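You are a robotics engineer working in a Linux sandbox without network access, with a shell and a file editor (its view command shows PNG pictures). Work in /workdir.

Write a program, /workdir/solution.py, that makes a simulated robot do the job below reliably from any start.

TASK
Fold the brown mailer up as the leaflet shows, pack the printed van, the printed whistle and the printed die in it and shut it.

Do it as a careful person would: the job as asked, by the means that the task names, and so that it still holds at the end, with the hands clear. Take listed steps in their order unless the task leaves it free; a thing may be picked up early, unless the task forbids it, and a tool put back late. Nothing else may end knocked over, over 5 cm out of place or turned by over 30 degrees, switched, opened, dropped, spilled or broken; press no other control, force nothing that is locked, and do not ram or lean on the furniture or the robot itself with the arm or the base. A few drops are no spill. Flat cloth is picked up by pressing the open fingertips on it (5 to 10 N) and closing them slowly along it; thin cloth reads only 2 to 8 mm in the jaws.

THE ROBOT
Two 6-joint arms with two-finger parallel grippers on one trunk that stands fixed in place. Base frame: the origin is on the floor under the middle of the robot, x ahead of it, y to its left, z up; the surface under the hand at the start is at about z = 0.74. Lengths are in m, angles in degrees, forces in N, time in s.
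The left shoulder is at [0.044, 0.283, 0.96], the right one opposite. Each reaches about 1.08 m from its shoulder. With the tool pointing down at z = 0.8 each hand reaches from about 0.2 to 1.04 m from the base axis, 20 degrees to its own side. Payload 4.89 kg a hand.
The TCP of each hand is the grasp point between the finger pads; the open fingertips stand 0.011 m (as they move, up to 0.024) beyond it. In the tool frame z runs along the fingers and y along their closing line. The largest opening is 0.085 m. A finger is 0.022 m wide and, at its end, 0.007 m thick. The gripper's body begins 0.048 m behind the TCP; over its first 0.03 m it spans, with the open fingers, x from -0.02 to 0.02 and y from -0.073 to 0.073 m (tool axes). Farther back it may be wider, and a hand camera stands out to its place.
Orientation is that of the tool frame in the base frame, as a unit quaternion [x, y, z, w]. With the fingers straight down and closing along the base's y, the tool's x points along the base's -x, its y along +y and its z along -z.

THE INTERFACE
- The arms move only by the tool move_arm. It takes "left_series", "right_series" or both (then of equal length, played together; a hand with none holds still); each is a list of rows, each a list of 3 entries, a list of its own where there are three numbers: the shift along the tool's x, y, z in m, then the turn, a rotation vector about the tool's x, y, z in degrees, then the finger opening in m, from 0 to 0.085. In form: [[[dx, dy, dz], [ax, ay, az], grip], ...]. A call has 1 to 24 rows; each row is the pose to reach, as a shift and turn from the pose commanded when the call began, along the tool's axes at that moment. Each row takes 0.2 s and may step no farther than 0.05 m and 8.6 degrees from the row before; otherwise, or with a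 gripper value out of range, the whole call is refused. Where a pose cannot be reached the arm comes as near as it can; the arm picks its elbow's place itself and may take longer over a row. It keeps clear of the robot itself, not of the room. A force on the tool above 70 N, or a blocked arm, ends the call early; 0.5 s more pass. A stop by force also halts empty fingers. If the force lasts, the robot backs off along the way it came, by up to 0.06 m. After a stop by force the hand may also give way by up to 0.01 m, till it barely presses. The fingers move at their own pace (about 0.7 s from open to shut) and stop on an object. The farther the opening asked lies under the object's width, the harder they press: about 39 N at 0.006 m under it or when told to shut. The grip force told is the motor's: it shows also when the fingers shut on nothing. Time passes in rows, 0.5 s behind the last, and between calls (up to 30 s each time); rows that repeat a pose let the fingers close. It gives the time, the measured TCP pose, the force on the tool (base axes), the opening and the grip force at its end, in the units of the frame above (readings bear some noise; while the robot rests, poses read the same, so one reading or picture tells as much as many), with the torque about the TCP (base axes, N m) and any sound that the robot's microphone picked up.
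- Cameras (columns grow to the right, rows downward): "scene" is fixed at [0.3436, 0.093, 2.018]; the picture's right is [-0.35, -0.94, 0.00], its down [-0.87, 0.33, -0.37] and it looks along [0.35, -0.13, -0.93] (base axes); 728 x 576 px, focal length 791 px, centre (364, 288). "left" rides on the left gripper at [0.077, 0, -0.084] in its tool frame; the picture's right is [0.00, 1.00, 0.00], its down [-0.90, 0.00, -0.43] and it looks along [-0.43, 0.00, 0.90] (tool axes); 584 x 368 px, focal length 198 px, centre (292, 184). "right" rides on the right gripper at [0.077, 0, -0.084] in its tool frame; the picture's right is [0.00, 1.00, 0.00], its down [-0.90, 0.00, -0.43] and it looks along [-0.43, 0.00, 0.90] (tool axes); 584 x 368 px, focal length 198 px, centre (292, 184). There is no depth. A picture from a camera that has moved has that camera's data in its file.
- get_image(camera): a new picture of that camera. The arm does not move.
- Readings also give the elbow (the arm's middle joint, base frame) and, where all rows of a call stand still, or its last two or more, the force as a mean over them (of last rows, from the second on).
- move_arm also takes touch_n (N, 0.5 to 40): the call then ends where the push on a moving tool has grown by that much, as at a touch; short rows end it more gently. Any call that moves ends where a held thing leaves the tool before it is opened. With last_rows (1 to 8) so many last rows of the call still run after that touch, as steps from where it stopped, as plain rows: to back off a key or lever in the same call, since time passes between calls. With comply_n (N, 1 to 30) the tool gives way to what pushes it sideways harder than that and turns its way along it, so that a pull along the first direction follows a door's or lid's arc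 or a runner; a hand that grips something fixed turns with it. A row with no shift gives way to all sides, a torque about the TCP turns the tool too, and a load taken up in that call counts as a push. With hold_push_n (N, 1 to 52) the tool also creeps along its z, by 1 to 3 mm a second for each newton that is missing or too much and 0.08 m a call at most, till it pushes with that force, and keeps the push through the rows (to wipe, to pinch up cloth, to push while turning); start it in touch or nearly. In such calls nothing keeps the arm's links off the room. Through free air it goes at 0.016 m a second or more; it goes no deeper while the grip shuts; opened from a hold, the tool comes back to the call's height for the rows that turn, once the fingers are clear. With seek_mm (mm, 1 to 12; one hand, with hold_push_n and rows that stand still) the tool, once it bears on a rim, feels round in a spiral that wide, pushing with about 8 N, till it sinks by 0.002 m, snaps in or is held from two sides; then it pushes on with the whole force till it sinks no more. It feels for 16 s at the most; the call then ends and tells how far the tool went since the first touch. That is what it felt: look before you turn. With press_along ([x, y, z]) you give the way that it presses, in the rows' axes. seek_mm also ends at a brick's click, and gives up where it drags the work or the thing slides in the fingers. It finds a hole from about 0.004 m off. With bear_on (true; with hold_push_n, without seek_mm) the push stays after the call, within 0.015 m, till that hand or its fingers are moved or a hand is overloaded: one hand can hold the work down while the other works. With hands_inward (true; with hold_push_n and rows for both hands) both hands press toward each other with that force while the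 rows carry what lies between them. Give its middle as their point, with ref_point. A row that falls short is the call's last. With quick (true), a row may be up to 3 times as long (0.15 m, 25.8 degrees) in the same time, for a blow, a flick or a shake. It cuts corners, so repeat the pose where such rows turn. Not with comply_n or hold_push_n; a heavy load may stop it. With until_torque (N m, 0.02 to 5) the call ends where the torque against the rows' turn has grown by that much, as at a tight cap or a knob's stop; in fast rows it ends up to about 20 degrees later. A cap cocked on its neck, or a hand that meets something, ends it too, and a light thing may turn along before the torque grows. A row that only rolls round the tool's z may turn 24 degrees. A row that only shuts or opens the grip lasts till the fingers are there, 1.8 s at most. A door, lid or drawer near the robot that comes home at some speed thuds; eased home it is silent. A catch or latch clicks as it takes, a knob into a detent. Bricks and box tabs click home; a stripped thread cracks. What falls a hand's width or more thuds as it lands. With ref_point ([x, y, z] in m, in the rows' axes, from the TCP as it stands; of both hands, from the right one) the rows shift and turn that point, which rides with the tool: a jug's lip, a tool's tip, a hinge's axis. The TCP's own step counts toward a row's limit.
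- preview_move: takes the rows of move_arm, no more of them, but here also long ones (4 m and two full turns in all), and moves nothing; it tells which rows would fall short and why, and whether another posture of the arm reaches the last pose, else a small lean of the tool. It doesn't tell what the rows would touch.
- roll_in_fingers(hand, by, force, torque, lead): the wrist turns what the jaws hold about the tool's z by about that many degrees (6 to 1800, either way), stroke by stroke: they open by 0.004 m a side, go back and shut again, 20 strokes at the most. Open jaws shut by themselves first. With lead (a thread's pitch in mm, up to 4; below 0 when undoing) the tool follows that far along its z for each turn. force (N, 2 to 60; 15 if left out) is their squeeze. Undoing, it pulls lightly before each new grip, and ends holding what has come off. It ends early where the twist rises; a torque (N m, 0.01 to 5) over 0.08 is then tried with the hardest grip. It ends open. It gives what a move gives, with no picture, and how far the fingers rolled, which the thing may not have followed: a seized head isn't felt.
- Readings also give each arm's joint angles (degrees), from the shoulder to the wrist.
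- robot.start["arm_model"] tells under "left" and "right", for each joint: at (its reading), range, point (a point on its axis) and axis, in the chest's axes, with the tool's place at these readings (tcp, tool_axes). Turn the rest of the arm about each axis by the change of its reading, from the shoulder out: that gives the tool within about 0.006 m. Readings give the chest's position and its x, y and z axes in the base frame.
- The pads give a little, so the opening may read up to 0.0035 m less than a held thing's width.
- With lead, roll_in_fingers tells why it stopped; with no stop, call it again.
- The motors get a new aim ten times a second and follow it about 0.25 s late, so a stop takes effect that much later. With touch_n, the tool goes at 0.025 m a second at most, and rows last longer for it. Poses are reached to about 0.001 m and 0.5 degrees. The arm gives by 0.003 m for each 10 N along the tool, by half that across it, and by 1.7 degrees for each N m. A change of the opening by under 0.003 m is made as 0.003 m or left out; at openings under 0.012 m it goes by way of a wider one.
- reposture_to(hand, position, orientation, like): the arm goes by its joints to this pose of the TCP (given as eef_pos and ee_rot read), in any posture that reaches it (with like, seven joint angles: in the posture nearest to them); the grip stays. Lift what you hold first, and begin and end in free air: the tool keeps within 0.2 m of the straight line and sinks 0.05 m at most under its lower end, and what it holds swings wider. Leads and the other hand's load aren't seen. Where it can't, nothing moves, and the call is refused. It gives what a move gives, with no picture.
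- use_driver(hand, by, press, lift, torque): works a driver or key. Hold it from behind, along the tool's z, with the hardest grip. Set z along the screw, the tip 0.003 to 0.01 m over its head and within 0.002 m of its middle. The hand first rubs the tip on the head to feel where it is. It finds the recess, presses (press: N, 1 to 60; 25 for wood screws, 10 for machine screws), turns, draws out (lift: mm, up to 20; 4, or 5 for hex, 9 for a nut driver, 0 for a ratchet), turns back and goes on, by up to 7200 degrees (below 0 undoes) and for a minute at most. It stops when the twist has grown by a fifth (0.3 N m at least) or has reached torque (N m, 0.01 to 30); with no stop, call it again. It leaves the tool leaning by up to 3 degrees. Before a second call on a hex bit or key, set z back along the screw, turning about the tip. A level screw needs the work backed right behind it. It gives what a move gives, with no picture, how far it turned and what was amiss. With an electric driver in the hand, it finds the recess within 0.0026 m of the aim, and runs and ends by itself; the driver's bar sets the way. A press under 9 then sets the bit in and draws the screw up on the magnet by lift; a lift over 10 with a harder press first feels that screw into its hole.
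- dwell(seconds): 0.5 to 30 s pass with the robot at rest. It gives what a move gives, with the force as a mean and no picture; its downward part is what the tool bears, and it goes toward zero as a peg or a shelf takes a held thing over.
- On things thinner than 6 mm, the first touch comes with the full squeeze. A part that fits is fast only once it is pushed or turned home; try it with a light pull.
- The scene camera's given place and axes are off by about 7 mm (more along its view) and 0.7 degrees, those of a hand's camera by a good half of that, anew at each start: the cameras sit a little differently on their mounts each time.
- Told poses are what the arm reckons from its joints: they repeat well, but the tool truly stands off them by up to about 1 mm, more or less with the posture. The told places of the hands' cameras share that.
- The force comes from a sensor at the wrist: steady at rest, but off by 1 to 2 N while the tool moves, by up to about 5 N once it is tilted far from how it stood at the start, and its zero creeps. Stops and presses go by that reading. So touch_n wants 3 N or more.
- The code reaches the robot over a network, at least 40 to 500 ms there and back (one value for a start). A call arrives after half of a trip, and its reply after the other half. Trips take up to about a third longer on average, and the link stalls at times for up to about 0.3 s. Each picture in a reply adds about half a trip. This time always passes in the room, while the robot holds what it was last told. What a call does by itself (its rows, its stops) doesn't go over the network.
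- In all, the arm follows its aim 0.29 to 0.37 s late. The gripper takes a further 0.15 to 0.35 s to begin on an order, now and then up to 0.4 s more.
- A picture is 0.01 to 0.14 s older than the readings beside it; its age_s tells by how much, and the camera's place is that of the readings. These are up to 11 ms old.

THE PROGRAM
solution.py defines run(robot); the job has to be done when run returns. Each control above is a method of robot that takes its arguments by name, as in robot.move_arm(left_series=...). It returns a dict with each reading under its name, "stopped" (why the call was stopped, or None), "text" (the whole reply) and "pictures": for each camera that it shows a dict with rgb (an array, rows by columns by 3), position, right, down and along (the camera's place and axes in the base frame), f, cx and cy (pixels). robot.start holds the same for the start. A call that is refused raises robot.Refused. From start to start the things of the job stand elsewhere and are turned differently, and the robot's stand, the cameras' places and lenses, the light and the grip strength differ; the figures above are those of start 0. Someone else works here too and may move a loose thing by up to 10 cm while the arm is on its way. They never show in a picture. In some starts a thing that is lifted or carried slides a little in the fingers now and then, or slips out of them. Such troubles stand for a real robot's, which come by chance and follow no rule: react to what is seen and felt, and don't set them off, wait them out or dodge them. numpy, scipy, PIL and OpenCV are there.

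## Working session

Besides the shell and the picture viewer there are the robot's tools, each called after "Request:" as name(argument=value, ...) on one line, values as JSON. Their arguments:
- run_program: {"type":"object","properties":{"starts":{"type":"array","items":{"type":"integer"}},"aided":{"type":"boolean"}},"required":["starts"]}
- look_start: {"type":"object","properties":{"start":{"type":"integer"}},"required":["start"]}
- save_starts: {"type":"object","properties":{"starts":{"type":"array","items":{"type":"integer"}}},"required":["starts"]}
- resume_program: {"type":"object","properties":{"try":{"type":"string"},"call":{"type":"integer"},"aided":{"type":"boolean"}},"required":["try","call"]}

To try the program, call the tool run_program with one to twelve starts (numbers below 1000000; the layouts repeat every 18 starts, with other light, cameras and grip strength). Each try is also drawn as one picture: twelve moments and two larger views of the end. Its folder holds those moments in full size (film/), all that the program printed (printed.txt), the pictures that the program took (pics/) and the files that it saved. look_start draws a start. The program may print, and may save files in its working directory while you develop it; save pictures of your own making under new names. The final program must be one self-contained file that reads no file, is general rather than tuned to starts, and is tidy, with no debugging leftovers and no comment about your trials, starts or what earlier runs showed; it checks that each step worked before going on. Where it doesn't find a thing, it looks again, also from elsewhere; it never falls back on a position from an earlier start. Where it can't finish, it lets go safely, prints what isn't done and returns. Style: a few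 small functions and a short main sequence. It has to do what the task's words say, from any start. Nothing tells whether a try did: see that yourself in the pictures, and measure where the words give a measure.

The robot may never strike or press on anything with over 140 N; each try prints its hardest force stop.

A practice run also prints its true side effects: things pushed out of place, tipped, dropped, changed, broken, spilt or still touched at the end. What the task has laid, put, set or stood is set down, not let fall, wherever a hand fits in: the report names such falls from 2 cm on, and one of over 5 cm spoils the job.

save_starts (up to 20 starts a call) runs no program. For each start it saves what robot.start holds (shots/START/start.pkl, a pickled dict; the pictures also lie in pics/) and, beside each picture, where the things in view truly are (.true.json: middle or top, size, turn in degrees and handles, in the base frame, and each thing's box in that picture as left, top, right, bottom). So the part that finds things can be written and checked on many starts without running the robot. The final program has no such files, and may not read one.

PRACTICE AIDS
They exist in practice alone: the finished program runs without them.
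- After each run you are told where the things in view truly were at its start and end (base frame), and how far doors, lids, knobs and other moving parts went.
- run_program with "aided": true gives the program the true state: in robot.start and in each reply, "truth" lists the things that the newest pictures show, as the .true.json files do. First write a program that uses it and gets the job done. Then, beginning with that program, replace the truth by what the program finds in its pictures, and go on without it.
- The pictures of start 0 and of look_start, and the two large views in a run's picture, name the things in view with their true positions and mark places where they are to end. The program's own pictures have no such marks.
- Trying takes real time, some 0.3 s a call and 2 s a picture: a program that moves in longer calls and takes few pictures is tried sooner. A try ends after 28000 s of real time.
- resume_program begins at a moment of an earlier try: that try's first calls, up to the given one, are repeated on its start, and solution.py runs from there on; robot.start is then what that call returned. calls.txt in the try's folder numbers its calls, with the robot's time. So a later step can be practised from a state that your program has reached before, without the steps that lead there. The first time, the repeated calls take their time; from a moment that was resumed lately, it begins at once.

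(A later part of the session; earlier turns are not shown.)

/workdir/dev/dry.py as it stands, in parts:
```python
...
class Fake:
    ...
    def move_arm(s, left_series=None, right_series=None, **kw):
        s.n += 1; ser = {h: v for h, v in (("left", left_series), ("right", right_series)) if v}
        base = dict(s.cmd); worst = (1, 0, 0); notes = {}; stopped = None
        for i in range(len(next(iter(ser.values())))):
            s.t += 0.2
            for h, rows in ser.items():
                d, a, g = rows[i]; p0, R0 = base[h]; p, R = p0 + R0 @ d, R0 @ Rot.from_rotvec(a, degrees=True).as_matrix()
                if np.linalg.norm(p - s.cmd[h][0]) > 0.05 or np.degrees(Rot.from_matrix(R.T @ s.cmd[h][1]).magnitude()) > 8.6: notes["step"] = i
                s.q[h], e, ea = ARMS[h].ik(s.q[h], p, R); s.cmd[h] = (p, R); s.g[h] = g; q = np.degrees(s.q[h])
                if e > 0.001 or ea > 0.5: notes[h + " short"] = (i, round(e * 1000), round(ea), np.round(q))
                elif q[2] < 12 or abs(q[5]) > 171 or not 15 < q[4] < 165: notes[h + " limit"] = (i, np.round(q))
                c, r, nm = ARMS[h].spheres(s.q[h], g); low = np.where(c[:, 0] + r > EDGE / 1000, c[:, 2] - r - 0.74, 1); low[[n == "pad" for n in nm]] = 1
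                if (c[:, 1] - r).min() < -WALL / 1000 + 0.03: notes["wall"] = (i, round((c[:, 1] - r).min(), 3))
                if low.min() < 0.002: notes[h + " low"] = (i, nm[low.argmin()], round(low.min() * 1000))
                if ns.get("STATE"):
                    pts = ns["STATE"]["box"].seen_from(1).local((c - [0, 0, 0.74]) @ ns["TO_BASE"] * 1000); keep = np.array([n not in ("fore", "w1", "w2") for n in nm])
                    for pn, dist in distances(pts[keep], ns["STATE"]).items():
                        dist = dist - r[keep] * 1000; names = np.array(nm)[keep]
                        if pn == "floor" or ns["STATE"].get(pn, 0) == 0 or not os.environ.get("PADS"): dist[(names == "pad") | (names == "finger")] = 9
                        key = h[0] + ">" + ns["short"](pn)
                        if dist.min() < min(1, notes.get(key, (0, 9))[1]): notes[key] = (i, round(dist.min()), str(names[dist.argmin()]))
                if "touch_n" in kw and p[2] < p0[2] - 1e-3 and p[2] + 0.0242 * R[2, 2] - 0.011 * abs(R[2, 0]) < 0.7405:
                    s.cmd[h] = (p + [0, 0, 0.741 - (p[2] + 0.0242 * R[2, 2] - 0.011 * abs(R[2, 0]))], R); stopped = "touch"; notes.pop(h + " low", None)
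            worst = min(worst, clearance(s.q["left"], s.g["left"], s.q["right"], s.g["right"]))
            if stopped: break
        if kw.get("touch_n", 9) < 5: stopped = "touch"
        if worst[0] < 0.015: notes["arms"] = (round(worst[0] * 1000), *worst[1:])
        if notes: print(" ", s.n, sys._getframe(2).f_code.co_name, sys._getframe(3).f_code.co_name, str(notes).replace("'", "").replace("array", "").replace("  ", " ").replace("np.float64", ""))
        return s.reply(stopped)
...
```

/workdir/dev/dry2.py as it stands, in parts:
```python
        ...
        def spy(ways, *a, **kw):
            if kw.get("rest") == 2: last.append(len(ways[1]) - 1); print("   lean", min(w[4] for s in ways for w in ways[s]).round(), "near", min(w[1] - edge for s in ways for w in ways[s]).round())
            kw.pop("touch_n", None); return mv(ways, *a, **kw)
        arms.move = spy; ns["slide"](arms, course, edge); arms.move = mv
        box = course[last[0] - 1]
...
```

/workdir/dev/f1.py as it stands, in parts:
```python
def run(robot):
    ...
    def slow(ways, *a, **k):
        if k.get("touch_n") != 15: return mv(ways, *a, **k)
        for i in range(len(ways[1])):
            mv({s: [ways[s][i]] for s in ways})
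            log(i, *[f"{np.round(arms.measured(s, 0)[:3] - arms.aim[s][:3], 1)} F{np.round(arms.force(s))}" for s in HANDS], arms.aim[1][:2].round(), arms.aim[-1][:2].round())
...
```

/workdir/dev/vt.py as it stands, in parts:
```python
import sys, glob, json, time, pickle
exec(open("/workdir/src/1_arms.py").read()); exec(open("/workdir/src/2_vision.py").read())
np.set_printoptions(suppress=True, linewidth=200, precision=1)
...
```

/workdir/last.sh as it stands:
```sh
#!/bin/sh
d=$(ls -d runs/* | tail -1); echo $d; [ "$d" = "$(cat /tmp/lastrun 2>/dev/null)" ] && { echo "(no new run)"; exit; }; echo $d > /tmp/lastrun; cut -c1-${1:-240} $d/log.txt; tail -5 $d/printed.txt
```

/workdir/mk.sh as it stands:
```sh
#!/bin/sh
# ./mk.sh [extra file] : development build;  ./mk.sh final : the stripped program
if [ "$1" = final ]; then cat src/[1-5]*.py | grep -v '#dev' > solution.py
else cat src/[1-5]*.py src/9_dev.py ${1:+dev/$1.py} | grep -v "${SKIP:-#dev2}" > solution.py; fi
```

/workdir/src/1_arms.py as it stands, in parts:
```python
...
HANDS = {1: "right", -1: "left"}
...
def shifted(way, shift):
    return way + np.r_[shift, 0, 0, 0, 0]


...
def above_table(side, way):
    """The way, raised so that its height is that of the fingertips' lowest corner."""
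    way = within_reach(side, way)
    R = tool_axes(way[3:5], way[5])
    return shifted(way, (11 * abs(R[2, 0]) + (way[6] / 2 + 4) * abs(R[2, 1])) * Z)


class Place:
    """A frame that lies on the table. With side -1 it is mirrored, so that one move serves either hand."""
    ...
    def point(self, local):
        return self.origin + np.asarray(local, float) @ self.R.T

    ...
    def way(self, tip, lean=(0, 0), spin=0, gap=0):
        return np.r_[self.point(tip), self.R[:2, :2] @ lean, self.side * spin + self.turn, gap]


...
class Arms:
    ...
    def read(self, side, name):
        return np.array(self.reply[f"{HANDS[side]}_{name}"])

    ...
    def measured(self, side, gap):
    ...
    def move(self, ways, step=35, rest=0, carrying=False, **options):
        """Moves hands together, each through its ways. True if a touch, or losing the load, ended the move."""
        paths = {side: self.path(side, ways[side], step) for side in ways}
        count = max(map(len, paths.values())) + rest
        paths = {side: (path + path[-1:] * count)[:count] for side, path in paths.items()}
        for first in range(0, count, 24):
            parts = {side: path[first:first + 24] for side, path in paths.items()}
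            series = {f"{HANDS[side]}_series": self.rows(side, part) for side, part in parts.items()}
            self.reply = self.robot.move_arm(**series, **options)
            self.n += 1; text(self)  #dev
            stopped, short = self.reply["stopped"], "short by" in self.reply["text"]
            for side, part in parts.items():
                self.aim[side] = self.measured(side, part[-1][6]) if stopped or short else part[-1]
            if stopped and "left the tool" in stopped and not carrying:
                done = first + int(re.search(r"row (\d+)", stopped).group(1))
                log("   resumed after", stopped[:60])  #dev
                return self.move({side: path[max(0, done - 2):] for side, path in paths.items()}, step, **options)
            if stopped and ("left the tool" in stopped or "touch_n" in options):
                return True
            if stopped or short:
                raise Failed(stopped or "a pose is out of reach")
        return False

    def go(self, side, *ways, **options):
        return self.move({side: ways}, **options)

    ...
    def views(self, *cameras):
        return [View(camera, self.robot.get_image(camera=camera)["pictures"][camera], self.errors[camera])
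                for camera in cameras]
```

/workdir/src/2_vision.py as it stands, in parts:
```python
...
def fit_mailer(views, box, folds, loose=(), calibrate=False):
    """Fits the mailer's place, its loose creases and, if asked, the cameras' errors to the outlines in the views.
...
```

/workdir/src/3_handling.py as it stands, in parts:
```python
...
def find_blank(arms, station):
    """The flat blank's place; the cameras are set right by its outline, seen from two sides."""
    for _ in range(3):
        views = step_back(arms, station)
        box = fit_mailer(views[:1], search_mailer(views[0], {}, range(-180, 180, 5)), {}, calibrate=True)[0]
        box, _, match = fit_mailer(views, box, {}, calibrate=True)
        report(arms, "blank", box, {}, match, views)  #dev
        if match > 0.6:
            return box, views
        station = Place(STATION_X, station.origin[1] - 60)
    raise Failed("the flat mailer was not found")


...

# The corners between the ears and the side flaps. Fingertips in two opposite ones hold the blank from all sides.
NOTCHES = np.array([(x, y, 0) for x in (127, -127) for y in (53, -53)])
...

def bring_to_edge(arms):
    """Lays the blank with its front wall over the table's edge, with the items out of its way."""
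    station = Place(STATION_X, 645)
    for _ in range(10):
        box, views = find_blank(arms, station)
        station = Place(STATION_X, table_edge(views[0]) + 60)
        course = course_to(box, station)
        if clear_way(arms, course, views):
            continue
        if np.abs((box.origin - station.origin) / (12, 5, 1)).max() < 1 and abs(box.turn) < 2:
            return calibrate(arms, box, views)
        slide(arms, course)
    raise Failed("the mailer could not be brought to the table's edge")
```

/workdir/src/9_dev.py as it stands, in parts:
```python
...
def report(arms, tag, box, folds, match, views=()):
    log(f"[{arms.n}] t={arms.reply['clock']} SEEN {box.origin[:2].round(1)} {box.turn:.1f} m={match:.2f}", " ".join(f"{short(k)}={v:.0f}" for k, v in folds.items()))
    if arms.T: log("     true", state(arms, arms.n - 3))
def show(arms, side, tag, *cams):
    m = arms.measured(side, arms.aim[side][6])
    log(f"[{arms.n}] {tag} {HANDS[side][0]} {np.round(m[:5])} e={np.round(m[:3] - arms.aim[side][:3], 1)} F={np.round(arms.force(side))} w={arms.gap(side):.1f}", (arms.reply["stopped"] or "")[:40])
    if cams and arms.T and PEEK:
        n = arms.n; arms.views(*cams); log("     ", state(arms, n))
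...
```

Request:
resume_program(try="035_start7", call=37, aided=true)

```text
start 7: the program ran to its end; ended at 125 s after 44 calls; force stops 0; side effects: none; picture: runs/036_start7/film.png
truly, at the start (base frame, m): brown mailer middle [0.868, 0.024, 0.741], turned 89.0 degrees; printed van middle [0.936, -0.245, 0.75], turned 165.0 degrees; brown mailer inside top [0.864, 0.024, 0.743], turned 89.0 degrees; printed whistle middle [0.971, -0.318, 0.748], turned 134.0 degrees; printed die middle [0.998, 0.239, 0.75], turned -23.0 degrees; brown mailer tuck flap middle [0.633, 0.029, 0.741], turned to -0.0 degrees (shut 90.0, open 0.0); brown mailer right lid wing middle [0.71, 0.121, 0.741], turned to 0.0 degrees (shut 90.0, open 0.0); brown mailer left lid wing middle [0.706, -0.065, 0.741], turned to 0.0 degrees (shut 90.0, open 0.0); brown mailer left inner wall middle [0.864, -0.152, 0.741], turned to -0.0 degrees (shut 90.0, open 0.0); brown mailer left back ear middle [0.786, -0.076, 0.741], turned to 0.0 degrees (shut 90.0, open 0.0); brown mailer lid middle [0.708, 0.028, 0.741], turned to -0.0 degrees (shut 90.0, open 0.0); brown mailer left wall top middle [0.864, -0.121, 0.741], turned to -0.0 degrees (shut 90.0, open 0.0); brown mailer left outer wall middle [0.865, -0.088, 0.741], turned to -0.0 degrees (shut 90.0, open 0.0); brown mailer right back ear middle [0.791, 0.128, 0.741], turned to 0.0 degrees (shut 90.0, open 0.0); brown mailer back wall middle [0.787, 0.026, 0.741], turned to -0.0 degrees (shut 90.0, open 0.0); brown mailer left front ear middle [0.944, -0.08, 0.741], turned to -0.0 degrees (shut 90.0, open 0.0)
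truly, at the end (base frame, m): brown mailer middle [0.703, -0.032, 0.742], turned -60.0 degrees; printed van middle [0.936, -0.245, 0.75], turned 165.0 degrees; brown mailer inside top [0.706, -0.03, 0.743], turned -60.0 degrees; printed whistle middle [0.971, -0.318, 0.748], turned 134.0 degrees; printed die middle [0.998, 0.239, 0.75], turned -23.0 degrees; brown mailer left inner wall middle [0.615, 0.121, 0.742], turned to -0.0 degrees (shut 90.0, open 0.0); brown mailer left wall top middle [0.631, 0.094, 0.742], turned to 0.4 degrees (shut 90.0, open 0.0); brown mailer right front ear middle [0.685, -0.16, 0.742], turned to 0.1 degrees (shut 90.0, open 0.0); brown mailer left outer wall middle [0.647, 0.066, 0.742], turned to -0.1 degrees (shut 90.0, open 0.0); brown mailer left back ear middle [0.72, 0.096, 0.742], turned to 0.0 degrees (shut 90.0, open 0.0); brown mailer front wall middle [0.633, -0.072, 0.742], turned to -0.4 degrees (shut 90.0, open 0.0); brown mailer left front ear middle [0.583, 0.018, 0.742], turned to 0.0 degrees (shut 90.0, open 0.0); brown mailer right outer wall middle [0.758, -0.13, 0.742], turned to 0.0 degrees (shut 90.0, open 0.0); brown mailer right wall top middle [0.774, -0.158, 0.742], turned to -0.1 degrees (shut 90.0, open 0.0); brown mailer right inner wall middle [0.79, -0.185, 0.742], turned to 0.4 degrees (shut 90.0, open 0.0); brown mailer left lid wing middle [0.795, 0.128, 0.742], turned to 0.0 degrees (shut 90.0, open 0.0)
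truly, parts that move: brown mailer tuck flap turns from 90 (shut) to 0 (open) degrees: -0 at the start, -0 to -0 on the way, -0 at the end; brown mailer right lid wing turns from 90 (shut) to 0 (open) degrees: 0 at the start, 0 to 0 on the way, 0 at the end; brown mailer left lid wing turns from 90 (shut) to 0 (open) degrees: 0 at the start, 0 to 0 on the way, 0 at the end; brown mailer left inner wall turns from 90 (shut) to 0 (open) degrees: -0 at the start, -0 to -0 on the way, -0 at the end; brown mailer left back ear turns from 90 (shut) to 0 (open) degrees: 0 at the start, 0 to 0.1 on the way, 0 at the end; brown mailer lid turns from 90 (shut) to 0 (open) degrees: -0 at the start, -0 to 0.1 on the way, 0.1 at the end; brown mailer left wall top turns from 90 (shut) to 0 (open) degrees: -0 at the start, -0 to 0.4 on the way, 0.4 at the end; brown mailer left outer wall turns from 90 (shut) to 0 (open) degrees: -0 at the start, -0.1 to -0 on the way, -0.1 at the end
```

```bash
cd /workdir && ./last.sh 200
```

```text
runs/036_start7
[4] t=75.0 SEEN [ 18.6 781.1] 89.2 m=0.85 
     true  | 20 783 89 tilt 0
[7] t=81.5 SEEN [ 18.4 783.3] 89.2 m=0.51 
     true  | 20 783 89 tilt 0
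   levels {1: np.float64(-0.2839425754944153), -1: np.float64(0.3720724887755111)}
0 [ 0.  -0.  -0.5] F[-0. -1.  0.] [ 0.7 -0.3 -0.2] F[0. 0. 0.] [ 94. 925.] [-57. 642.]
1 [ 0.5  0.  -0.4] F[-0. -0.  0.] [-0.3 -0.4 -0.1] F[ 1. -0. -1.] [ 86. 918.] [-50. 649.]
2 [-0.3 -0.   0.1] F[-0. -0. -1.] [ 0.1 -0.5 -0.3] F[ 0. -0. -0.] [ 86. 916.] [-49. 647.]
3 [-0.2  0.2 -0.2] F[-0. -2. -1.] [-0.5 -0.3 -0. ] F[ 1. -0. -1.] [ 88. 923.] [-48. 653.]
4 [-0.2 -0.3 -0.2] F[-0. -1. -0.] [-0.4 -0.3 -0.2] F[ 0.  0. -0.] [ 91. 921.] [-51. 655.]
5 [0.1 0.4 1.6] F[-1.  0.  2.] [-0.1 -0.5 -0.2] F[ 1. -0. -1.] [100. 913.] [-60. 655.]
6 [-0.7  0.4  2.4] F[-1.  1.  4.] [-0.5 -0.6  0.2] F[ 0. -1.  0.] [109. 904.] [-69. 656.]
7 [-1.5  0.4  2.5] F[-2.  1.  5.] [ 0.3 -0.4  0.4] F[ 1. -0. -0.] [117. 894.] [-77. 657.]
8 [-1.   0.4  2.7] F[-2.  2.  6.] [-0.3 -0.5  0.2] F[ 0. -0. -0.] [125. 883.] [-85. 659.]
9 [-0.8  0.8  2.4] F[-3.  2.  6.] [ 0.2 -0.7  0.1] F[ 1. -1. -1.] [133. 873.] [-93. 662.]
10 [-0.4  0.7  2.6] F[-2.  2.  5.] [ 0.5 -0.4  0.8] F[-0.  0. -1.] [140. 861.] [-100.  665.]
11 [-0.3  0.6  2.5] F[-1.  2.  6.] [ 0.2 -0.7 -0.2] F[ 1. -1.  0.] [147. 849.] [-107.  669.]
12 [-0.4  0.9  2.6] F[-2.  2.  6.] [ 0.2 -0.6 -0.1] F[ 1. -2.  1.] [153. 837.] [-113.  673.]
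13 [-0.3  0.8  2.5] F[-2.  2.  6.] [ 0.1 -1.3 -0.1] F[ 1. -1.  2.] [158. 824.] [-118.  678.]
14 [-0.5  0.9  2.8] F[-1.  2.  6.] [-0.7 -1.  -0.2] F[ 2. -1.  2.] [163. 811.] [-123.  683.]
15 [-0.4  1.   2.5] F[-2.  2.  6.] [-0.4 -1.3 -0.2] F[ 1. -2.  2.] [167. 797.] [-127.  688.]
16 [-0.2  1.2  2.5] F[-2.  3.  6.] [ 0.1 -1.1 -0.3] F[ 1. -2.  2.] [170. 783.] [-130.  693.]
17 [-0.2  1.   2.6] F[-1.  2.  6.] [-0.4 -1.2 -0.4] F[ 1. -2.  2.] [172. 770.] [-132.  699.]
18 [0.1 1.  2.7] F[-1.  2.  6.] [-0.2 -1.  -0.4] F[ 1. -2.  2.] [174. 755.] [-134.  705.]
19 [0.1 1.  2.7] F[-1.  2.  5.] [-0.4 -1.1 -0.3] F[ 2. -3.  3.] [176. 741.] [-136.  711.]
20 [0.5 1.2 2.6] F[-1.  2.  6.] [-0.4 -0.8 -0.1] F[ 2. -2.  2.] [176. 727.] [-136.  717.]
21 [0.4 1.6 2.5] F[-1.  3.  6.] [-1.  -0.3 -0.2] F[ 1. -1.  2.] [176. 713.] [-136.  722.]
22 [0.5 1.1 2.6] F[0. 3. 6.] [-0.2 -1.  -0.3] F[ 0. -2.  2.] [175. 699.] [-135.  728.]
23 [0.6 1.3 2.7] F[-0.  3.  6.] [-0.7 -1.2 -0.2] F[-0. -2.  3.] [173. 685.] [-133.  734.]
24 [0.9 1.1 2.6] F[1. 3. 7.] [-0.1 -0.5 -0. ] F[-0. -0.  1.] [171. 671.] [-131.  739.]
25 [0.3 1.4 2.4] F[1. 3. 7.] [-0.9 -0.7 -0. ] F[ 1. -1.  2.] [168. 658.] [-128.  745.]
26 [0.5 1.1 2.1] F[0. 3. 6.] [-0.5 -0.9 -0.1] F[-0. -1.  2.] [164. 645.] [-124.  750.]
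27 [ 0.8 -0.4 -0.1] F[ 0. -1. -1.] [-0.3 -0.3 -0.1] F[ 0. -2.  2.] [160. 632.] [-120.  754.]
28 [-0.   0.2 -0.4] F[-0. -1. -0.] [-0.8 -0.3 -0.1] F[ 1. -0. -0.] [162. 630.] [-122.  756.]
[39] slid r [162. 630.  -1.   0.  -0.] e=[-0.   0.2 -0.4] F=[-0. -1. -0.] w=0.0 
[39] slid l [-123.  756.    0.   -0.    0.] e=[-0.8 -0.3 -0.1] F=[ 1. -0. -0.] w=0.0 
[44] t=123.9 SEEN [ 31.2 700.6] 30.1 m=0.85 
     true  | 32 703 30 tilt 0
```

```bash
cd /workdir && python - <<'E'
s = open("src/3_handling.py").read()
a = s.index("# The corners between the ears"); b = s.index("def bring_to_edge")
s = s[:a] + '''# Where the right hand may press on the blank, on an ear or an outer wall; the left hand presses opposite.
PRESS_SPOTS = np.array([(side * x, y, 0) for side in HANDS for x, y in ((120, 0), (102, 78), (102, -78))])


def course_to(box, station):
    """The places that the blank passes: to the middle of the table, round, and on to the station."""
    via = station.point(min(85, 1.4 * abs(box.turn)) * Y)[:2]
    stops = np.array([(*box.origin[:2], box.turn), (*via, box.turn), (*via, np.clip(box.turn, -60, 60)), (*station.origin[:2], 0)])
    poses = [np.linspace(a, b, int(np.abs((b - a) / (10, 10, 4)).max()) + 2)[1:] for a, b in zip(stops, stops[1:])]
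    return [box] + [Place(*pose) for pose in np.vstack(poses)]


def slide(arms, course):
    """Wipes the blank along the course with both hands, as far as they stay side by side and over the table."""
    def stretch(spot):
        spans = [place.R @ spot for place in course]
        return np.argmin([x > 0.5 * abs(y) and place.origin[1] - abs(y) > course[-1].origin[1] - 40
                          for place, (x, y, _) in zip(course, spans)] + [False])

    def ways(places, *heights):
        return {side: [above_table(side, place.way(side * spot + height * Z, spin=-(course[0].turn + course[-1].turn) / 2))
                       for place in places for height in heights] for side in HANDS}

    spot = max(PRESS_SPOTS, key=stretch)
    course = course[:stretch(spot)]
    arms.move(ways(course[:1], 110), rest=1)
    box, _, match = fit_mailer(arms.views("left", "right"), course[0], {})
    report(arms, "hover", box, {}, match)  #dev
    if match > 0.4 and np.linalg.norm(box.point(spot) - course[0].point(spot)) < 12:
        arms.move(ways(course[:1], 25))
        if not arms.move(ways(course[:1], 6), touch_n=8):
            arms.move(ways(course[:1], 3, 0.5, 0.5))
            show(arms, 1, "pressing"); show(arms, -1, "pressing")  #dev
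            arms.move(ways(course, 0.5), rest=2)
            show(arms, 1, "slid"); show(arms, -1, "slid")  #dev
    arms.move({side: [shifted(arms.aim[side], height * Z) for height in (6, 100)] for side in HANDS})


''' + s[b:]
open("src/3_handling.py", "w").write(s)
s = open("src/1_arms.py").read()
s = s.replace('''            if stopped and "left the tool" in stopped and not carrying:''', '''            if stopped:
                self.keep_pressing(HANDS.keys() - parts.keys())
            if stopped and "left the tool" in stopped and not carrying:''')
s = s.replace('''    def go(self, side''', '''    def keep_pressing(self, sides):
        """A stop slackens the idle hand as well; this takes it back to its aim."""
        for side in sides:
            aim, self.aim[side] = self.aim[side], self.measured(side, self.aim[side][6])
            if np.linalg.norm(aim[:3] - self.aim[side][:3]) > 2:
                self.go(side, aim, step=4, rest=1)

    def go(self, side''')
open("src/1_arms.py", "w").write(s)
s = open("dev/dry2.py").read().replace('ns["slide"](arms, course, edge)', 'ns["slide"](arms, course)').replace("len(ways[1]) - 1)", "len(ways[1]))").replace("range(3)", "range(5)")
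open("dev/dry2.py", "w").write(s)
E
./mk.sh;  python dev/dry2.py 2>&1 | tail -80
```

```text
0 [ -6. 727.   0.] 24.0
   lean 0.0 near 45.0
1 [ 71. 724.   0.] 29.0
   lean 0.0 near 42.0
2 [-78. 763.   0.] -17.0
   lean 0.0 near 49.0
3 [-43. 787.   0.] -41.0
   lean 0.0 near 39.0
4 [-84. 748.   0.] -46.0
   lean 0.0 near 38.0
5 [-61. 797.   0.] -93.0
   lean 0.0 near 32.0
   -> [ 20. 666.   0.] -15.0
   lean 0.0 near 50.0
6 [-13. 726.   0.] -33.0
   lean 0.0 near 41.0
7 [-24. 868.   0.] 179.0
   lean -11.0 near 31.0
   -> [ 20. 780.   0.] 79.83333333333333
   lean 0.0 near 32.0
   -> [ 20. 716.   0.] 15.0
   lean 0.0 near 50.0
8 [ 67. 740.   0.] 32.0
   lean 0.0 near 41.0
9 [ 21. 843.   0.] -138.0
  1 step_back <module> {wall: (0, (-0.569))}
   lean 0.0 near 30.0
   -> [ 20. 730.   0.] -79.5
   lean 0.0 near 32.0
   -> [ 20. 666.   0.] -15.0
   lean 0.0 near 50.0
10 [ 99. 740.   0.] -4.0
   lean 0.0 near 57.0
11 [-27. 763.   0.] 1.0
   lean 0.0 near 59.0
12 [-27. 725.   0.] -29.0
   lean 0.0 near 42.0
13 [ 99. 742.   0.] -7.0
  1 step_back <module> {wall: (0, (-0.563))}
   lean 0.0 near 55.0
14 [ 60. 722.   0.] -6.0
   lean 0.0 near 56.0
15 [101. 701.   0.] 19.0
   lean 0.0 near 48.0
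16 [ 53. 807.   0.] 140.0
   lean 0.0 near 34.0
   -> [ 20. 730.   0.] 82.85714285714286
   lean 0.0 near 32.0
   -> [ 20. 666.   0.] 15.0
   lean 0.0 near 50.0
17 [ 51. 704.   0.] -13.0
  1 step_back <module> {wall: (0, (-0.573))}
   lean 0.0 near 51.0
```

Request:
run_program(starts=[7], aided=true)

```text
start 7: the program ran to its end; ended at 529 s after 279 calls; force stops 1, the hardest at 83 N; side effects: mailer right inner is still touched; pk van is still touched; picture: runs/037_start7/film.png
truly, at the start (base frame, m): brown mailer middle [0.868, 0.024, 0.741], turned 89.0 degrees; printed van middle [0.936, -0.245, 0.75], turned 165.0 degrees; brown mailer inside top [0.864, 0.024, 0.743], turned 89.0 degrees; printed whistle middle [0.971, -0.318, 0.748], turned 134.0 degrees; printed die middle [0.998, 0.239, 0.75], turned -23.0 degrees; brown mailer tuck flap middle [0.633, 0.029, 0.741], turned to -0.0 degrees (shut 90.0, open 0.0); brown mailer right lid wing middle [0.71, 0.121, 0.741], turned to 0.0 degrees (shut 90.0, open 0.0); brown mailer left lid wing middle [0.706, -0.065, 0.741], turned to 0.0 degrees (shut 90.0, open 0.0); brown mailer left inner wall middle [0.864, -0.152, 0.741], turned to -0.0 degrees (shut 90.0, open 0.0); brown mailer left back ear middle [0.786, -0.076, 0.741], turned to 0.0 degrees (shut 90.0, open 0.0); brown mailer lid middle [0.708, 0.028, 0.741], turned to -0.0 degrees (shut 90.0, open 0.0); brown mailer left wall top middle [0.864, -0.121, 0.741], turned to -0.0 degrees (shut 90.0, open 0.0); brown mailer left outer wall middle [0.865, -0.088, 0.741], turned to -0.0 degrees (shut 90.0, open 0.0); brown mailer right back ear middle [0.791, 0.128, 0.741], turned to 0.0 degrees (shut 90.0,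 open 0.0); brown mailer back wall middle [0.787, 0.026, 0.741], turned to -0.0 degrees (shut 90.0, open 0.0); brown mailer left front ear middle [0.944, -0.08, 0.741], turned to -0.0 degrees (shut 90.0, open 0.0)
truly, at the end (base frame, m): brown mailer middle [0.723, 0.026, 0.741], turned -93.0 degrees; printed van middle [0.715, -0.039, 0.812], turned -178.0 degrees; brown mailer inside top [0.727, 0.026, 0.743], turned -93.0 degrees; printed whistle middle [0.971, -0.318, 0.748], turned 134.0 degrees; printed die middle [0.998, 0.239, 0.75], turned -23.0 degrees; brown mailer right inner wall middle [0.72, -0.04, 0.8], turned to 77.9 degrees (shut 90.0, open 0.0); brown mailer right wall top middle [0.719, -0.069, 0.801], turned to 34.1 degrees (shut 90.0, open 0.0); brown mailer right front ear middle [0.677, -0.051, 0.776], turned to 91.6 degrees (shut 90.0, open 0.0); brown mailer right outer wall middle [0.719, -0.064, 0.77], turned to 77.2 degrees (shut 90.0, open 0.0); brown mailer right back ear middle [0.764, -0.055, 0.776], turned to 90.9 degrees (shut 90.0, open 0.0); brown mailer front wall middle [0.66, 0.029, 0.768], turned to 65.6 degrees (shut 90.0, open 0.0); brown mailer right lid wing middle [0.822, -0.071, 0.837], turned to 0.1 degrees (shut 90.0, open 0.0); brown mailer back wall middle [0.789, 0.023, 0.767], turned to 62.0 degrees (shut 90.0, open 0.0); brown mailer lid middle [0.826, 0.022, 0.837], turned to -0.8 degrees (shut 90.0, open 0.0); brown mailer left front ear middle [0.685, 0.109, 0.776], turned to 85.9 degrees (shut 90.0, open 0.0); brown mailer left inner wall middle [0.728, 0.125, 0.811], turned to 71.6 degrees (shut 90.0, open 0.0)
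truly, parts that move: brown mailer tuck flap turns from 90 (shut) to 0 (open) degrees: -0 at the start, -0.9 to 9.6 on the way, -0.7 at the end; brown mailer right lid wing turns from 90 (shut) to 0 (open) degrees: 0 at the start, 0 to 0.1 on the way, 0.1 at the end; brown mailer left lid wing turns from 90 (shut) to 0 (open) degrees: 0 at the start, 0 to 0.2 on the way, 0.1 at the end; brown mailer left inner wall turns from 90 (shut) to 0 (open) degrees: -0 at the start, -0 to 123.1 on the way, 71.6 at the end; brown mailer left back ear turns from 90 (shut) to 0 (open) degrees: 0 at the start, -71.5 to 161.6 on the way, 86.5 at the end; brown mailer lid turns from 90 (shut) to 0 (open) degrees: -0 at the start, -29.4 to 121.4 on the way, -0.8 at the end; brown mailer left wall top turns from 90 (shut) to 0 (open) degrees: -0 at the start, -0 to 40.2 on the way, 19.3 at the end; brown mailer left outer wall turns from 90 (shut) to 0 (open) degrees: -0 at the start, -0 to 104.2 on the way, 53 at the end
Not done: stopped in row 22 (right hand): the force on the tool passed its limit at 83 N (the readings are from after the stop); the commanded pose is now the measured one
```

```bash
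cd /workdir && ./last.sh 200
```

```text
runs/037_start7
[4] t=2.3 SEEN [-26.6 865.3] 179.1 m=0.77 
     true  | -24 868 179 tilt 0
[7] t=8.0 SEEN [-24.  866.5] 178.9 m=0.82 
     true  | -24 868 179 tilt 0
[10] pressing r [ 77. 941.   4.   0. -11.] e=[ 0.6 -0.6  1.4] F=[-0.  0.  1.] w=0.0 
[10] pressing l [-129.  789.    3.   -0.   -0.] e=[0.4 0.4 2.8] F=[ 0. -0.  4.] w=0.0 
[12] slid r [ 80. 663.   2.  -0.   0.] e=[ 1.  -0.9  2. ] F=[2. 0. 7.] w=0.0 
[12] slid l [-39. 892.   3.   0.  -4.] e=[-0.4 -0.2  2.3] F=[-2. -1.  6.] w=0.0 
[17] t=26.8 SEEN [ 44.8 793.8] 102.3 m=0.82 
     true  | 46 796 102 tilt 0
[20] t=31.8 SEEN [ 45.9 794.6] 102.3 m=0.78 
     true  | 46 796 102 tilt 0
[23] pressing r [143. 711.   2.  -0.  -0.] e=[ 0.5 -0.1  1.9] F=[-0. -1.  4.] w=0.0 
[23] pressing l [-53. 876.   3.  -0.  -0.] e=[ 0.1 -0.5  2.9] F=[ 0. -0.  3.] w=0.0 
[24] slid r [ 77. 663.   2.   0.   0.] e=[-0.2 -0.6  1.7] F=[2. 0. 5.] w=0.0 
[24] slid l [-37. 893.   4.   0.  -4.] e=[ 0.2 -0.1  2.5] F=[-1. -2.  6.] w=0.0 
[29] t=44.7 SEEN [ 26.9 782.9] 85.2 m=0.82 
     true  | 28 785 85 tilt 0
[32] t=49.7 SEEN [ 28.6 783.6] 85.3 m=0.78 
     true  | 28 785 85 tilt 0
[35] pressing r [113. 878.   2.  -0.  -0.] e=[ 0.2 -0.2  1.9] F=[-0. -1.  3.] w=0.0 
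[35] pressing l [-59. 688.   3.   0.  -0.] e=[-0.   0.3  2.5] F=[-0. -1.  6.] w=0.0 
[36] slid r [139. 665.   1.   0.  -0.] e=[ 0.2 -0.5  0.4] F=[-1. -0. -0.] w=0.0 
[36] slid l [-99. 763.   3.   0.  -0.] e=[-0.6  0.3  2.7] F=[-2. -1.  7.] w=0.0 
[41] t=64.3 SEEN [ 35.6 761.7] 43.0 m=0.79 
     true  | 37 764 43 tilt 0
[44] t=69.0 SEEN [ 36.9 762.5] 43.1 m=0.70 
     true  | 37 764 43 tilt 0
[47] pressing r [123. 843.   2.   0.   0.] e=[-0.1 -0.6  1.7] F=[ 0. -2.  4.] w=0.0 
[47] pressing l [-52. 680.   3.  -0.  -0.] e=[0.5 0.3 2.6] F=[ 1. -0.  4.] w=0.0 
[48] slid r [140. 691.   3.  -0.  -0.] e=[-0.  -0.9  2.1] F=[-0.  1.  4.] w=0.0 
[48] slid l [-100.  692.    3.   -0.    0.] e=[0.3 0.1 2.3] F=[ 1. -2.  7.] w=0.0 
[53] t=82.0 SEEN [ 26.3 726.1] 18.2 m=0.83 
     true lwt=1 | 27 728 18 tilt 0
[56] t=86.2 SEEN [ 27.2 726.1] 18.3 m=0.67 
     true lwt=1 | 27 728 18 tilt 0
[59] pressing r [141. 763.   2.  -0.  -0.] e=[ 0.3 -0.2  1.8] F=[ 0. -1.  2.] w=0.0 
[59] pressing l [-87. 689.   3.  -0.  -0.] e=[0.7 0.6 2.4] F=[ 0. -1.  4.] w=0.0 
[60] slid r [140. 694.   2.  -0.  -0.] e=[-0.1 -0.3  1.8] F=[0. 2. 4.] w=0.0 
[60] slid l [-100.  693.    3.   -0.    0.] e=[ 0.3 -0.5  2.6] F=[ 1. -2.  7.] w=0.0 
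[65] t=97.7 SEEN [ 21.5 709. ] 8.7 m=0.87 
     true lwt=1 | 23 713 9 tilt 0
[68] t=101.9 SEEN [ 22.4 710. ] 8.9 m=0.66 
     true lwt=1 | 23 713 9 tilt 0
[71] pressing r [140. 727.   2.  -0.   0.] e=[-0.1  0.   2. ] F=[-0. -1.  3.] w=0.0 
[71] pressing l [-97. 691.   3.  -0.  -0.] e=[0.5 0.7 2.6] F=[ 0. -2.  6.] w=0.0 
[72] slid r [140. 691.   2.  -0.  -0.] e=[-0.  -0.2  1.8] F=[-0.  1.  4.] w=0.0 
[72] slid l [-99. 691.   3.  -0.   0.] e=[0.9 0.3 2.4] F=[ 0. -2.  6.] w=0.0 
[77] t=112.9 SEEN [ 21.  699.4] 3.9 m=0.87 
     true lwt=1 | 22 702 4 tilt 0
[80] t=117.0 SEEN [ 21.2 700. ] 4.2 m=0.69 
     true lwt=1 | 22 702 4 tilt 0
[83] pressing r [141. 707.   2.   0.   0.] e=[ 0.2 -0.3  1.8] F=[ 0. -1.  2.] w=0.0 
[83] pressing l [-99. 691.   3.   0.  -0.] e=[0.1 0.2 2.6] F=[ 0. -2.  4.] w=0.0 
[84] slid r [140. 692.   2.   0.  -0.] e=[-0.1  0.3  1.9] F=[-0.  2.  4.] w=0.0 
[84] slid l [-99. 692.   3.  -0.  -0.] e=[0.6 0.1 2.7] F=[ 1. -2.  4.] w=0.0 
[89] t=127.7 SEEN [ 20.8 695.7] 1.8 m=0.87 
     true lwt=1 | 22 699 2 tilt 0
[93] t=136.4 SEEN [ 21.7 697.7] 1.4 m=0.81 
     true lwt=1 | 22 699 2 tilt 0
   errors {'scene': [1.08, 0.41, 10.95, 0.7, 0.25, 0.19], 'left': [0.1, 3.31, 0.7, -0.33, -0.12, 0.61], 'right': [-1.39, -1.21, 2.95, -0.12, -0.06, 0.26]}
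== raising the back wall
[99] hold l [ 38. 670.  12. -19. -54.] e=[-0.1 -0.3 10. ] F=[ 2.  0. 23.] w=0.0 
[106] raised r [ 46. 945.  90.  -0. -23.] e=[0.6 2.1 2.2] F=[-2.  7.  2.] w=0.0 
      bw=3 lwt=1? l=28 tf=10 | 22 699 2 tilt 0
[110] up r [ 52. 744. 104.   0.  -0.] e=[ 1.9  0.4 -0.7] F=[-1.  1.  0.] w=0.0 
      bw=6 lwt=1 l=121 tf=3 | 23 697 1 tilt 0
[112] root r [ 50. 825.  -1.  -0.  -0.] e=[ 1.3  0.4 -0.6] F=[-0. -0.  0.] w=0.0 
      bw=2 lwt=1? l=109 tf=1 | 23 697 1 tilt 0
[118] 90 r [ 52. 759.  43.   0.  -0.] e=[1.9 1.7 0.8] F=[-0.  3.  2.] w=0.0 
      bw=95 lwt=1? l=60 tf=1 | 23 697 1 tilt 0
[120] top r [ 54. 712.  20.  10.  -0.] e=[2.5 5.2 5.3] F=[ 0. 11. 11.] w=0.0 
      bw=159 lbe=-72 lwt=1? l=-29 rbe=-72 tf=-1 | 23 697 1 tilt 0
[128] t=213.1 SEEN [ 22.3 697.5] 1.0 m=0.83 b=81 l=-1 t=-0 rbe=-37 lbe=-38
     true bw=159? lbe=-72? lwt=1 l=-29? rbe=-35 tf=-1? | 23 698 1 tilt 0
== raising the front wall
[134] hold l [ 22. 718.   5. -26.  -8.] e=[-0.1 -0.   9.6] F=[ 0. -5. 19.] w=0.0 
[136] top r [ 47. 688.  23.  21. -30.] e=[-0.1 -2.   6.8] F=[-0. -8. 14.] w=0.0 
      bw=81 fw=154 lbe=-35 lfe=-55 lwt=1? l=-1 rbe=-35 rfe=-55 tf=-1? | 23 700 2 tilt 0
[143] t=243.0 SEEN [ 22.5 700. ] 1.5 m=0.88 b=82 l=-2 t=-0 rbe=-36 lbe=-37 f=86 rfe=-27 lfe=-28
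     true bw=81? fw=154? lbe=-35 lfe=-27 lwt=1 l=-1? rbe=-35? rfe=-27 tf=-1? | 23 699 2 tilt 0
== folding the right ears
[148] hold l [  2. 697.   5. -14.  -1.] e=[ 0.  -0.1  6.7] F=[-1. -4. 14.] w=0.0 
[152] top r [ 69. 738.  15.  13. -28.] e=[-0.2 -0.3 -0.4] F=[-2. -2.  0.] w=0.0 
      bw=79 fw=82 lbe=-35 lfe=-27 lwt=1? l=-1 rbe=168 rfe=-27 tf=-1? | 23 700 2 tilt 0
[158] top r [ 72. 666.  15.  10.  12.] e=[0.4 0.3 0.4] F=[ 0.  1. -0.] w=0.0 
      bw=79 fw=73 lbe=-35 lfe=-27 lwt=1 l=-1 rbe=91 rfe=166 tf=-1? | 23 700 2 tilt 0
[166] t=301.5 SEEN [ 22.4 700.3] 1.4 m=0.89 b=80 l=-2 t=0 rbe=95 lbe=-36 f=76 rfe=89 lfe=-28
     true bw=79? fw=73? lbe=-35? lfe=-27 lwt=1 l=-1? rbe=91 rfe=92 tf=-1? | 23 699 2 tilt 0
== folding the left ears
[171] hold r [ 42. 698.   4.  14.  -1.] e=[-0.1  0.1  7. ] F=[ 1. -4. 15.] w=0.0 
[175] top l [-26. 736.  16. -12. -28.] e=[ 0.8 -0.5  0.8] F=[ 2. -1.  1.] w=0.0 
      bw=66 fw=73 lbe=162 lfe=-27 lwt=1 l=-1 rbe=91 rfe=92 tf=-1? | 23 700 2 tilt 0
[181] top l [-24. 664.  15. -11.  11.] e=[0.8 0.5 0.1] F=[ 0.  0. -0.] w=0.0 
      bw=66 fw=73 lbe=87 lfe=166 lwt=1 l=-1 rbe=91 rfe=92 tf=-1? | 23 700 2 tilt 0
[189] t=360.2 SEEN [ 22.7 700.2] 1.5 m=0.86 b=68 l=-3 t=1 rbe=95 lbe=93 f=76 rfe=91 lfe=88
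     true bw=66? fw=73? lbe=87 lfe=93 lwt=1 l=-1? rbe=91? rfe=92 tf=-1? | 23 699 2 tilt 0
== rolling the right wall over
[194] hold l [  3. 697.   5. -14.  -2.] e=[-0.  -0.   8.5] F=[-1. -5. 18.] w=0.0 
[202] raised r [215. 683.  46.  -0.  -0.] e=[1.2 0.8 1.2] F=[ 3. -1.  1.] w=0.0 
      bw=66 fw=73 lbe=87 lfe=93 lwt=1 l=-1? rbe=91 rfe=92 riw=42 rwt=14 tf=-1? | 23 700 1 tilt 0
[206] back r [208. 695.  74.  25.   0.] e=[-0.2  0.5 -0.5] F=[-2.  1.  1.] w=0.0 
      bw=66 fw=72 lbe=87 lfe=93 lwt=1 l=-1? rbe=91 rfe=92 riw=20 row=46 rwt=1 tf=-1? | 23 700 1 tilt 0
[211] pinched r [ 88. 703.  52.   4.  -1.] e=[-15.    0.5  29.1] F=[-26. -11.  58.] w=24.3 
      bw=63 fw=66 lbe=87 lfe=93 lwt=1? l=-1? rbe=115 rfe=121 riw=89 row=100 rwt=21 tf=-1? | 25 701 2 tilt 0
   resumed after stopped in row 5 (right hand): the held thing left the tool;
[217] top r [102. 702.  63.   0.  -0.] e=[ 0.1 -0.1  0. ] F=[-1.  1.  1.] w=0.0 
[218] pressed r [101. 702.  62.   0.  -0.] e=[-1.  -0.1  8.6] F=[-1. -4. 19.] w=0.0 
      bw=61 fw=65 lbe=87 lfe=93 lwt=1? l=-1? rbe=92 rfe=92 riw=83 row=74 rwt=30 tf=-1? | 24 701 2 tilt 0
[225] t=433.1 SEEN [ 23.4 701.7] 1.6 m=0.51 b=65 l=29 t=-3 rbe=92 lbe=92 f=68 rfe=98 lfe=93 ro=96 rt=90 ri=90
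     true bw=61? fw=65? lbe=87 lfe=93 l=-1? rbe=91 rfe=92 riw=47 row=56 rwt=17 tf=-1? | 24 701 2 tilt 0
== rolling the left wall over
[230] hold r [ 43. 699.   4.  14.  -1.] e=[-0.3 -0.   8.4] F=[-1. -3. 19.] w=0.0 
[239] raised l [-167.  674.   46.    0.    0.] e=[-1.3 -0.   0.8] F=[-4.  0.  2.] w=0.0 
      bw=62 fw=65 lbe=87? lfe=93 liw=41 lwt=14 l=-1? rbe=91 rfe=92 riw=47 row=56 rwt=17 tf=-1? | 24 702 2 tilt 0
[243] back l [-160.  686.   74.  -25.   -1.] e=[ 0.9 -0.8 -0.6] F=[ 1. -1. -1.] w=0.0 
      bw=62 fw=65 lbe=87 lfe=93 liw=20 lwt=3 l=-1? rbe=91 rfe=92 riw=47 row=56 rwt=17 tf=-1? | 24 702 2 tilt 0
   resumed after stopped in row 9 (left hand): the held thing left the tool; 
[250] pinched l [-52. 700.  27.  -0.  -0.] e=[4.2 0.1 3.8] F=[11. -0.  4.] w=18.9 
      bw=61 fw=65 lbe=90 lfe=90 liw=122 low=90 lwt=40 l=-1? rbe=91 rfe=92 riw=47 row=56 rwt=17? tf=-1? | 23 702 2 tilt 0
[254] top l [-56. 699.  64.  -0.  -0.] e=[ 0.  -0.3  0.3] F=[ 1. -0. -1.] w=0.0 
[255] pressed l [-55. 700.  63.  -0.  -0.] e=[1.2 0.3 9. ] F=[ 3. -4. 18.] w=0.0 
      bw=61 fw=65 lbe=88 lfe=86 liw=92 low=57 lwt=23 l=-1? rbe=91 rfe=92 riw=47 row=56 rwt=17? tf=-1? | 23 702 2 tilt 0
[262] t=505.5 SEEN [ 22.  702.7] 1.7 m=0.39 b=67 l=35 t=-14 rbe=92 lbe=93 f=68 rfe=94 lfe=52 ro=96 rt=91 ri=90 lo=89 lt=87 li=90
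     true bw=61? fw=65? lbe=87 lfe=86 liw=72 low=53 lwt=19 l=-1? rbe=91 rfe=92 riw=47 row=56 rwt=17 tf=-1? | 23 702 2 tilt 0
   over van 110 (array([245.7, 937.4,   0. ]), -15, 4.6) true 245 936 10 -15 tilt 0
   over van 45 (array([246.7, 937.8,   0. ]), -15, 5.0) true 245 936 10 -15 tilt 0
[275] gripped r [245. 934.   5.  -0. -12.] e=[-0.8  0.6 -1.1] F=[-1. -1. -1.] w=27.2 
FAILED 276 stopped in row 22 (right hand): the force on the tool passed its limit at 83 N (the readings are from after the stop); the commanded pose is now the measured one
Not done: stopped in row 22 (right hand): the force on the tool passed its limit at 83 N (the readings are from after the stop); the commanded pose is now the measured one
```

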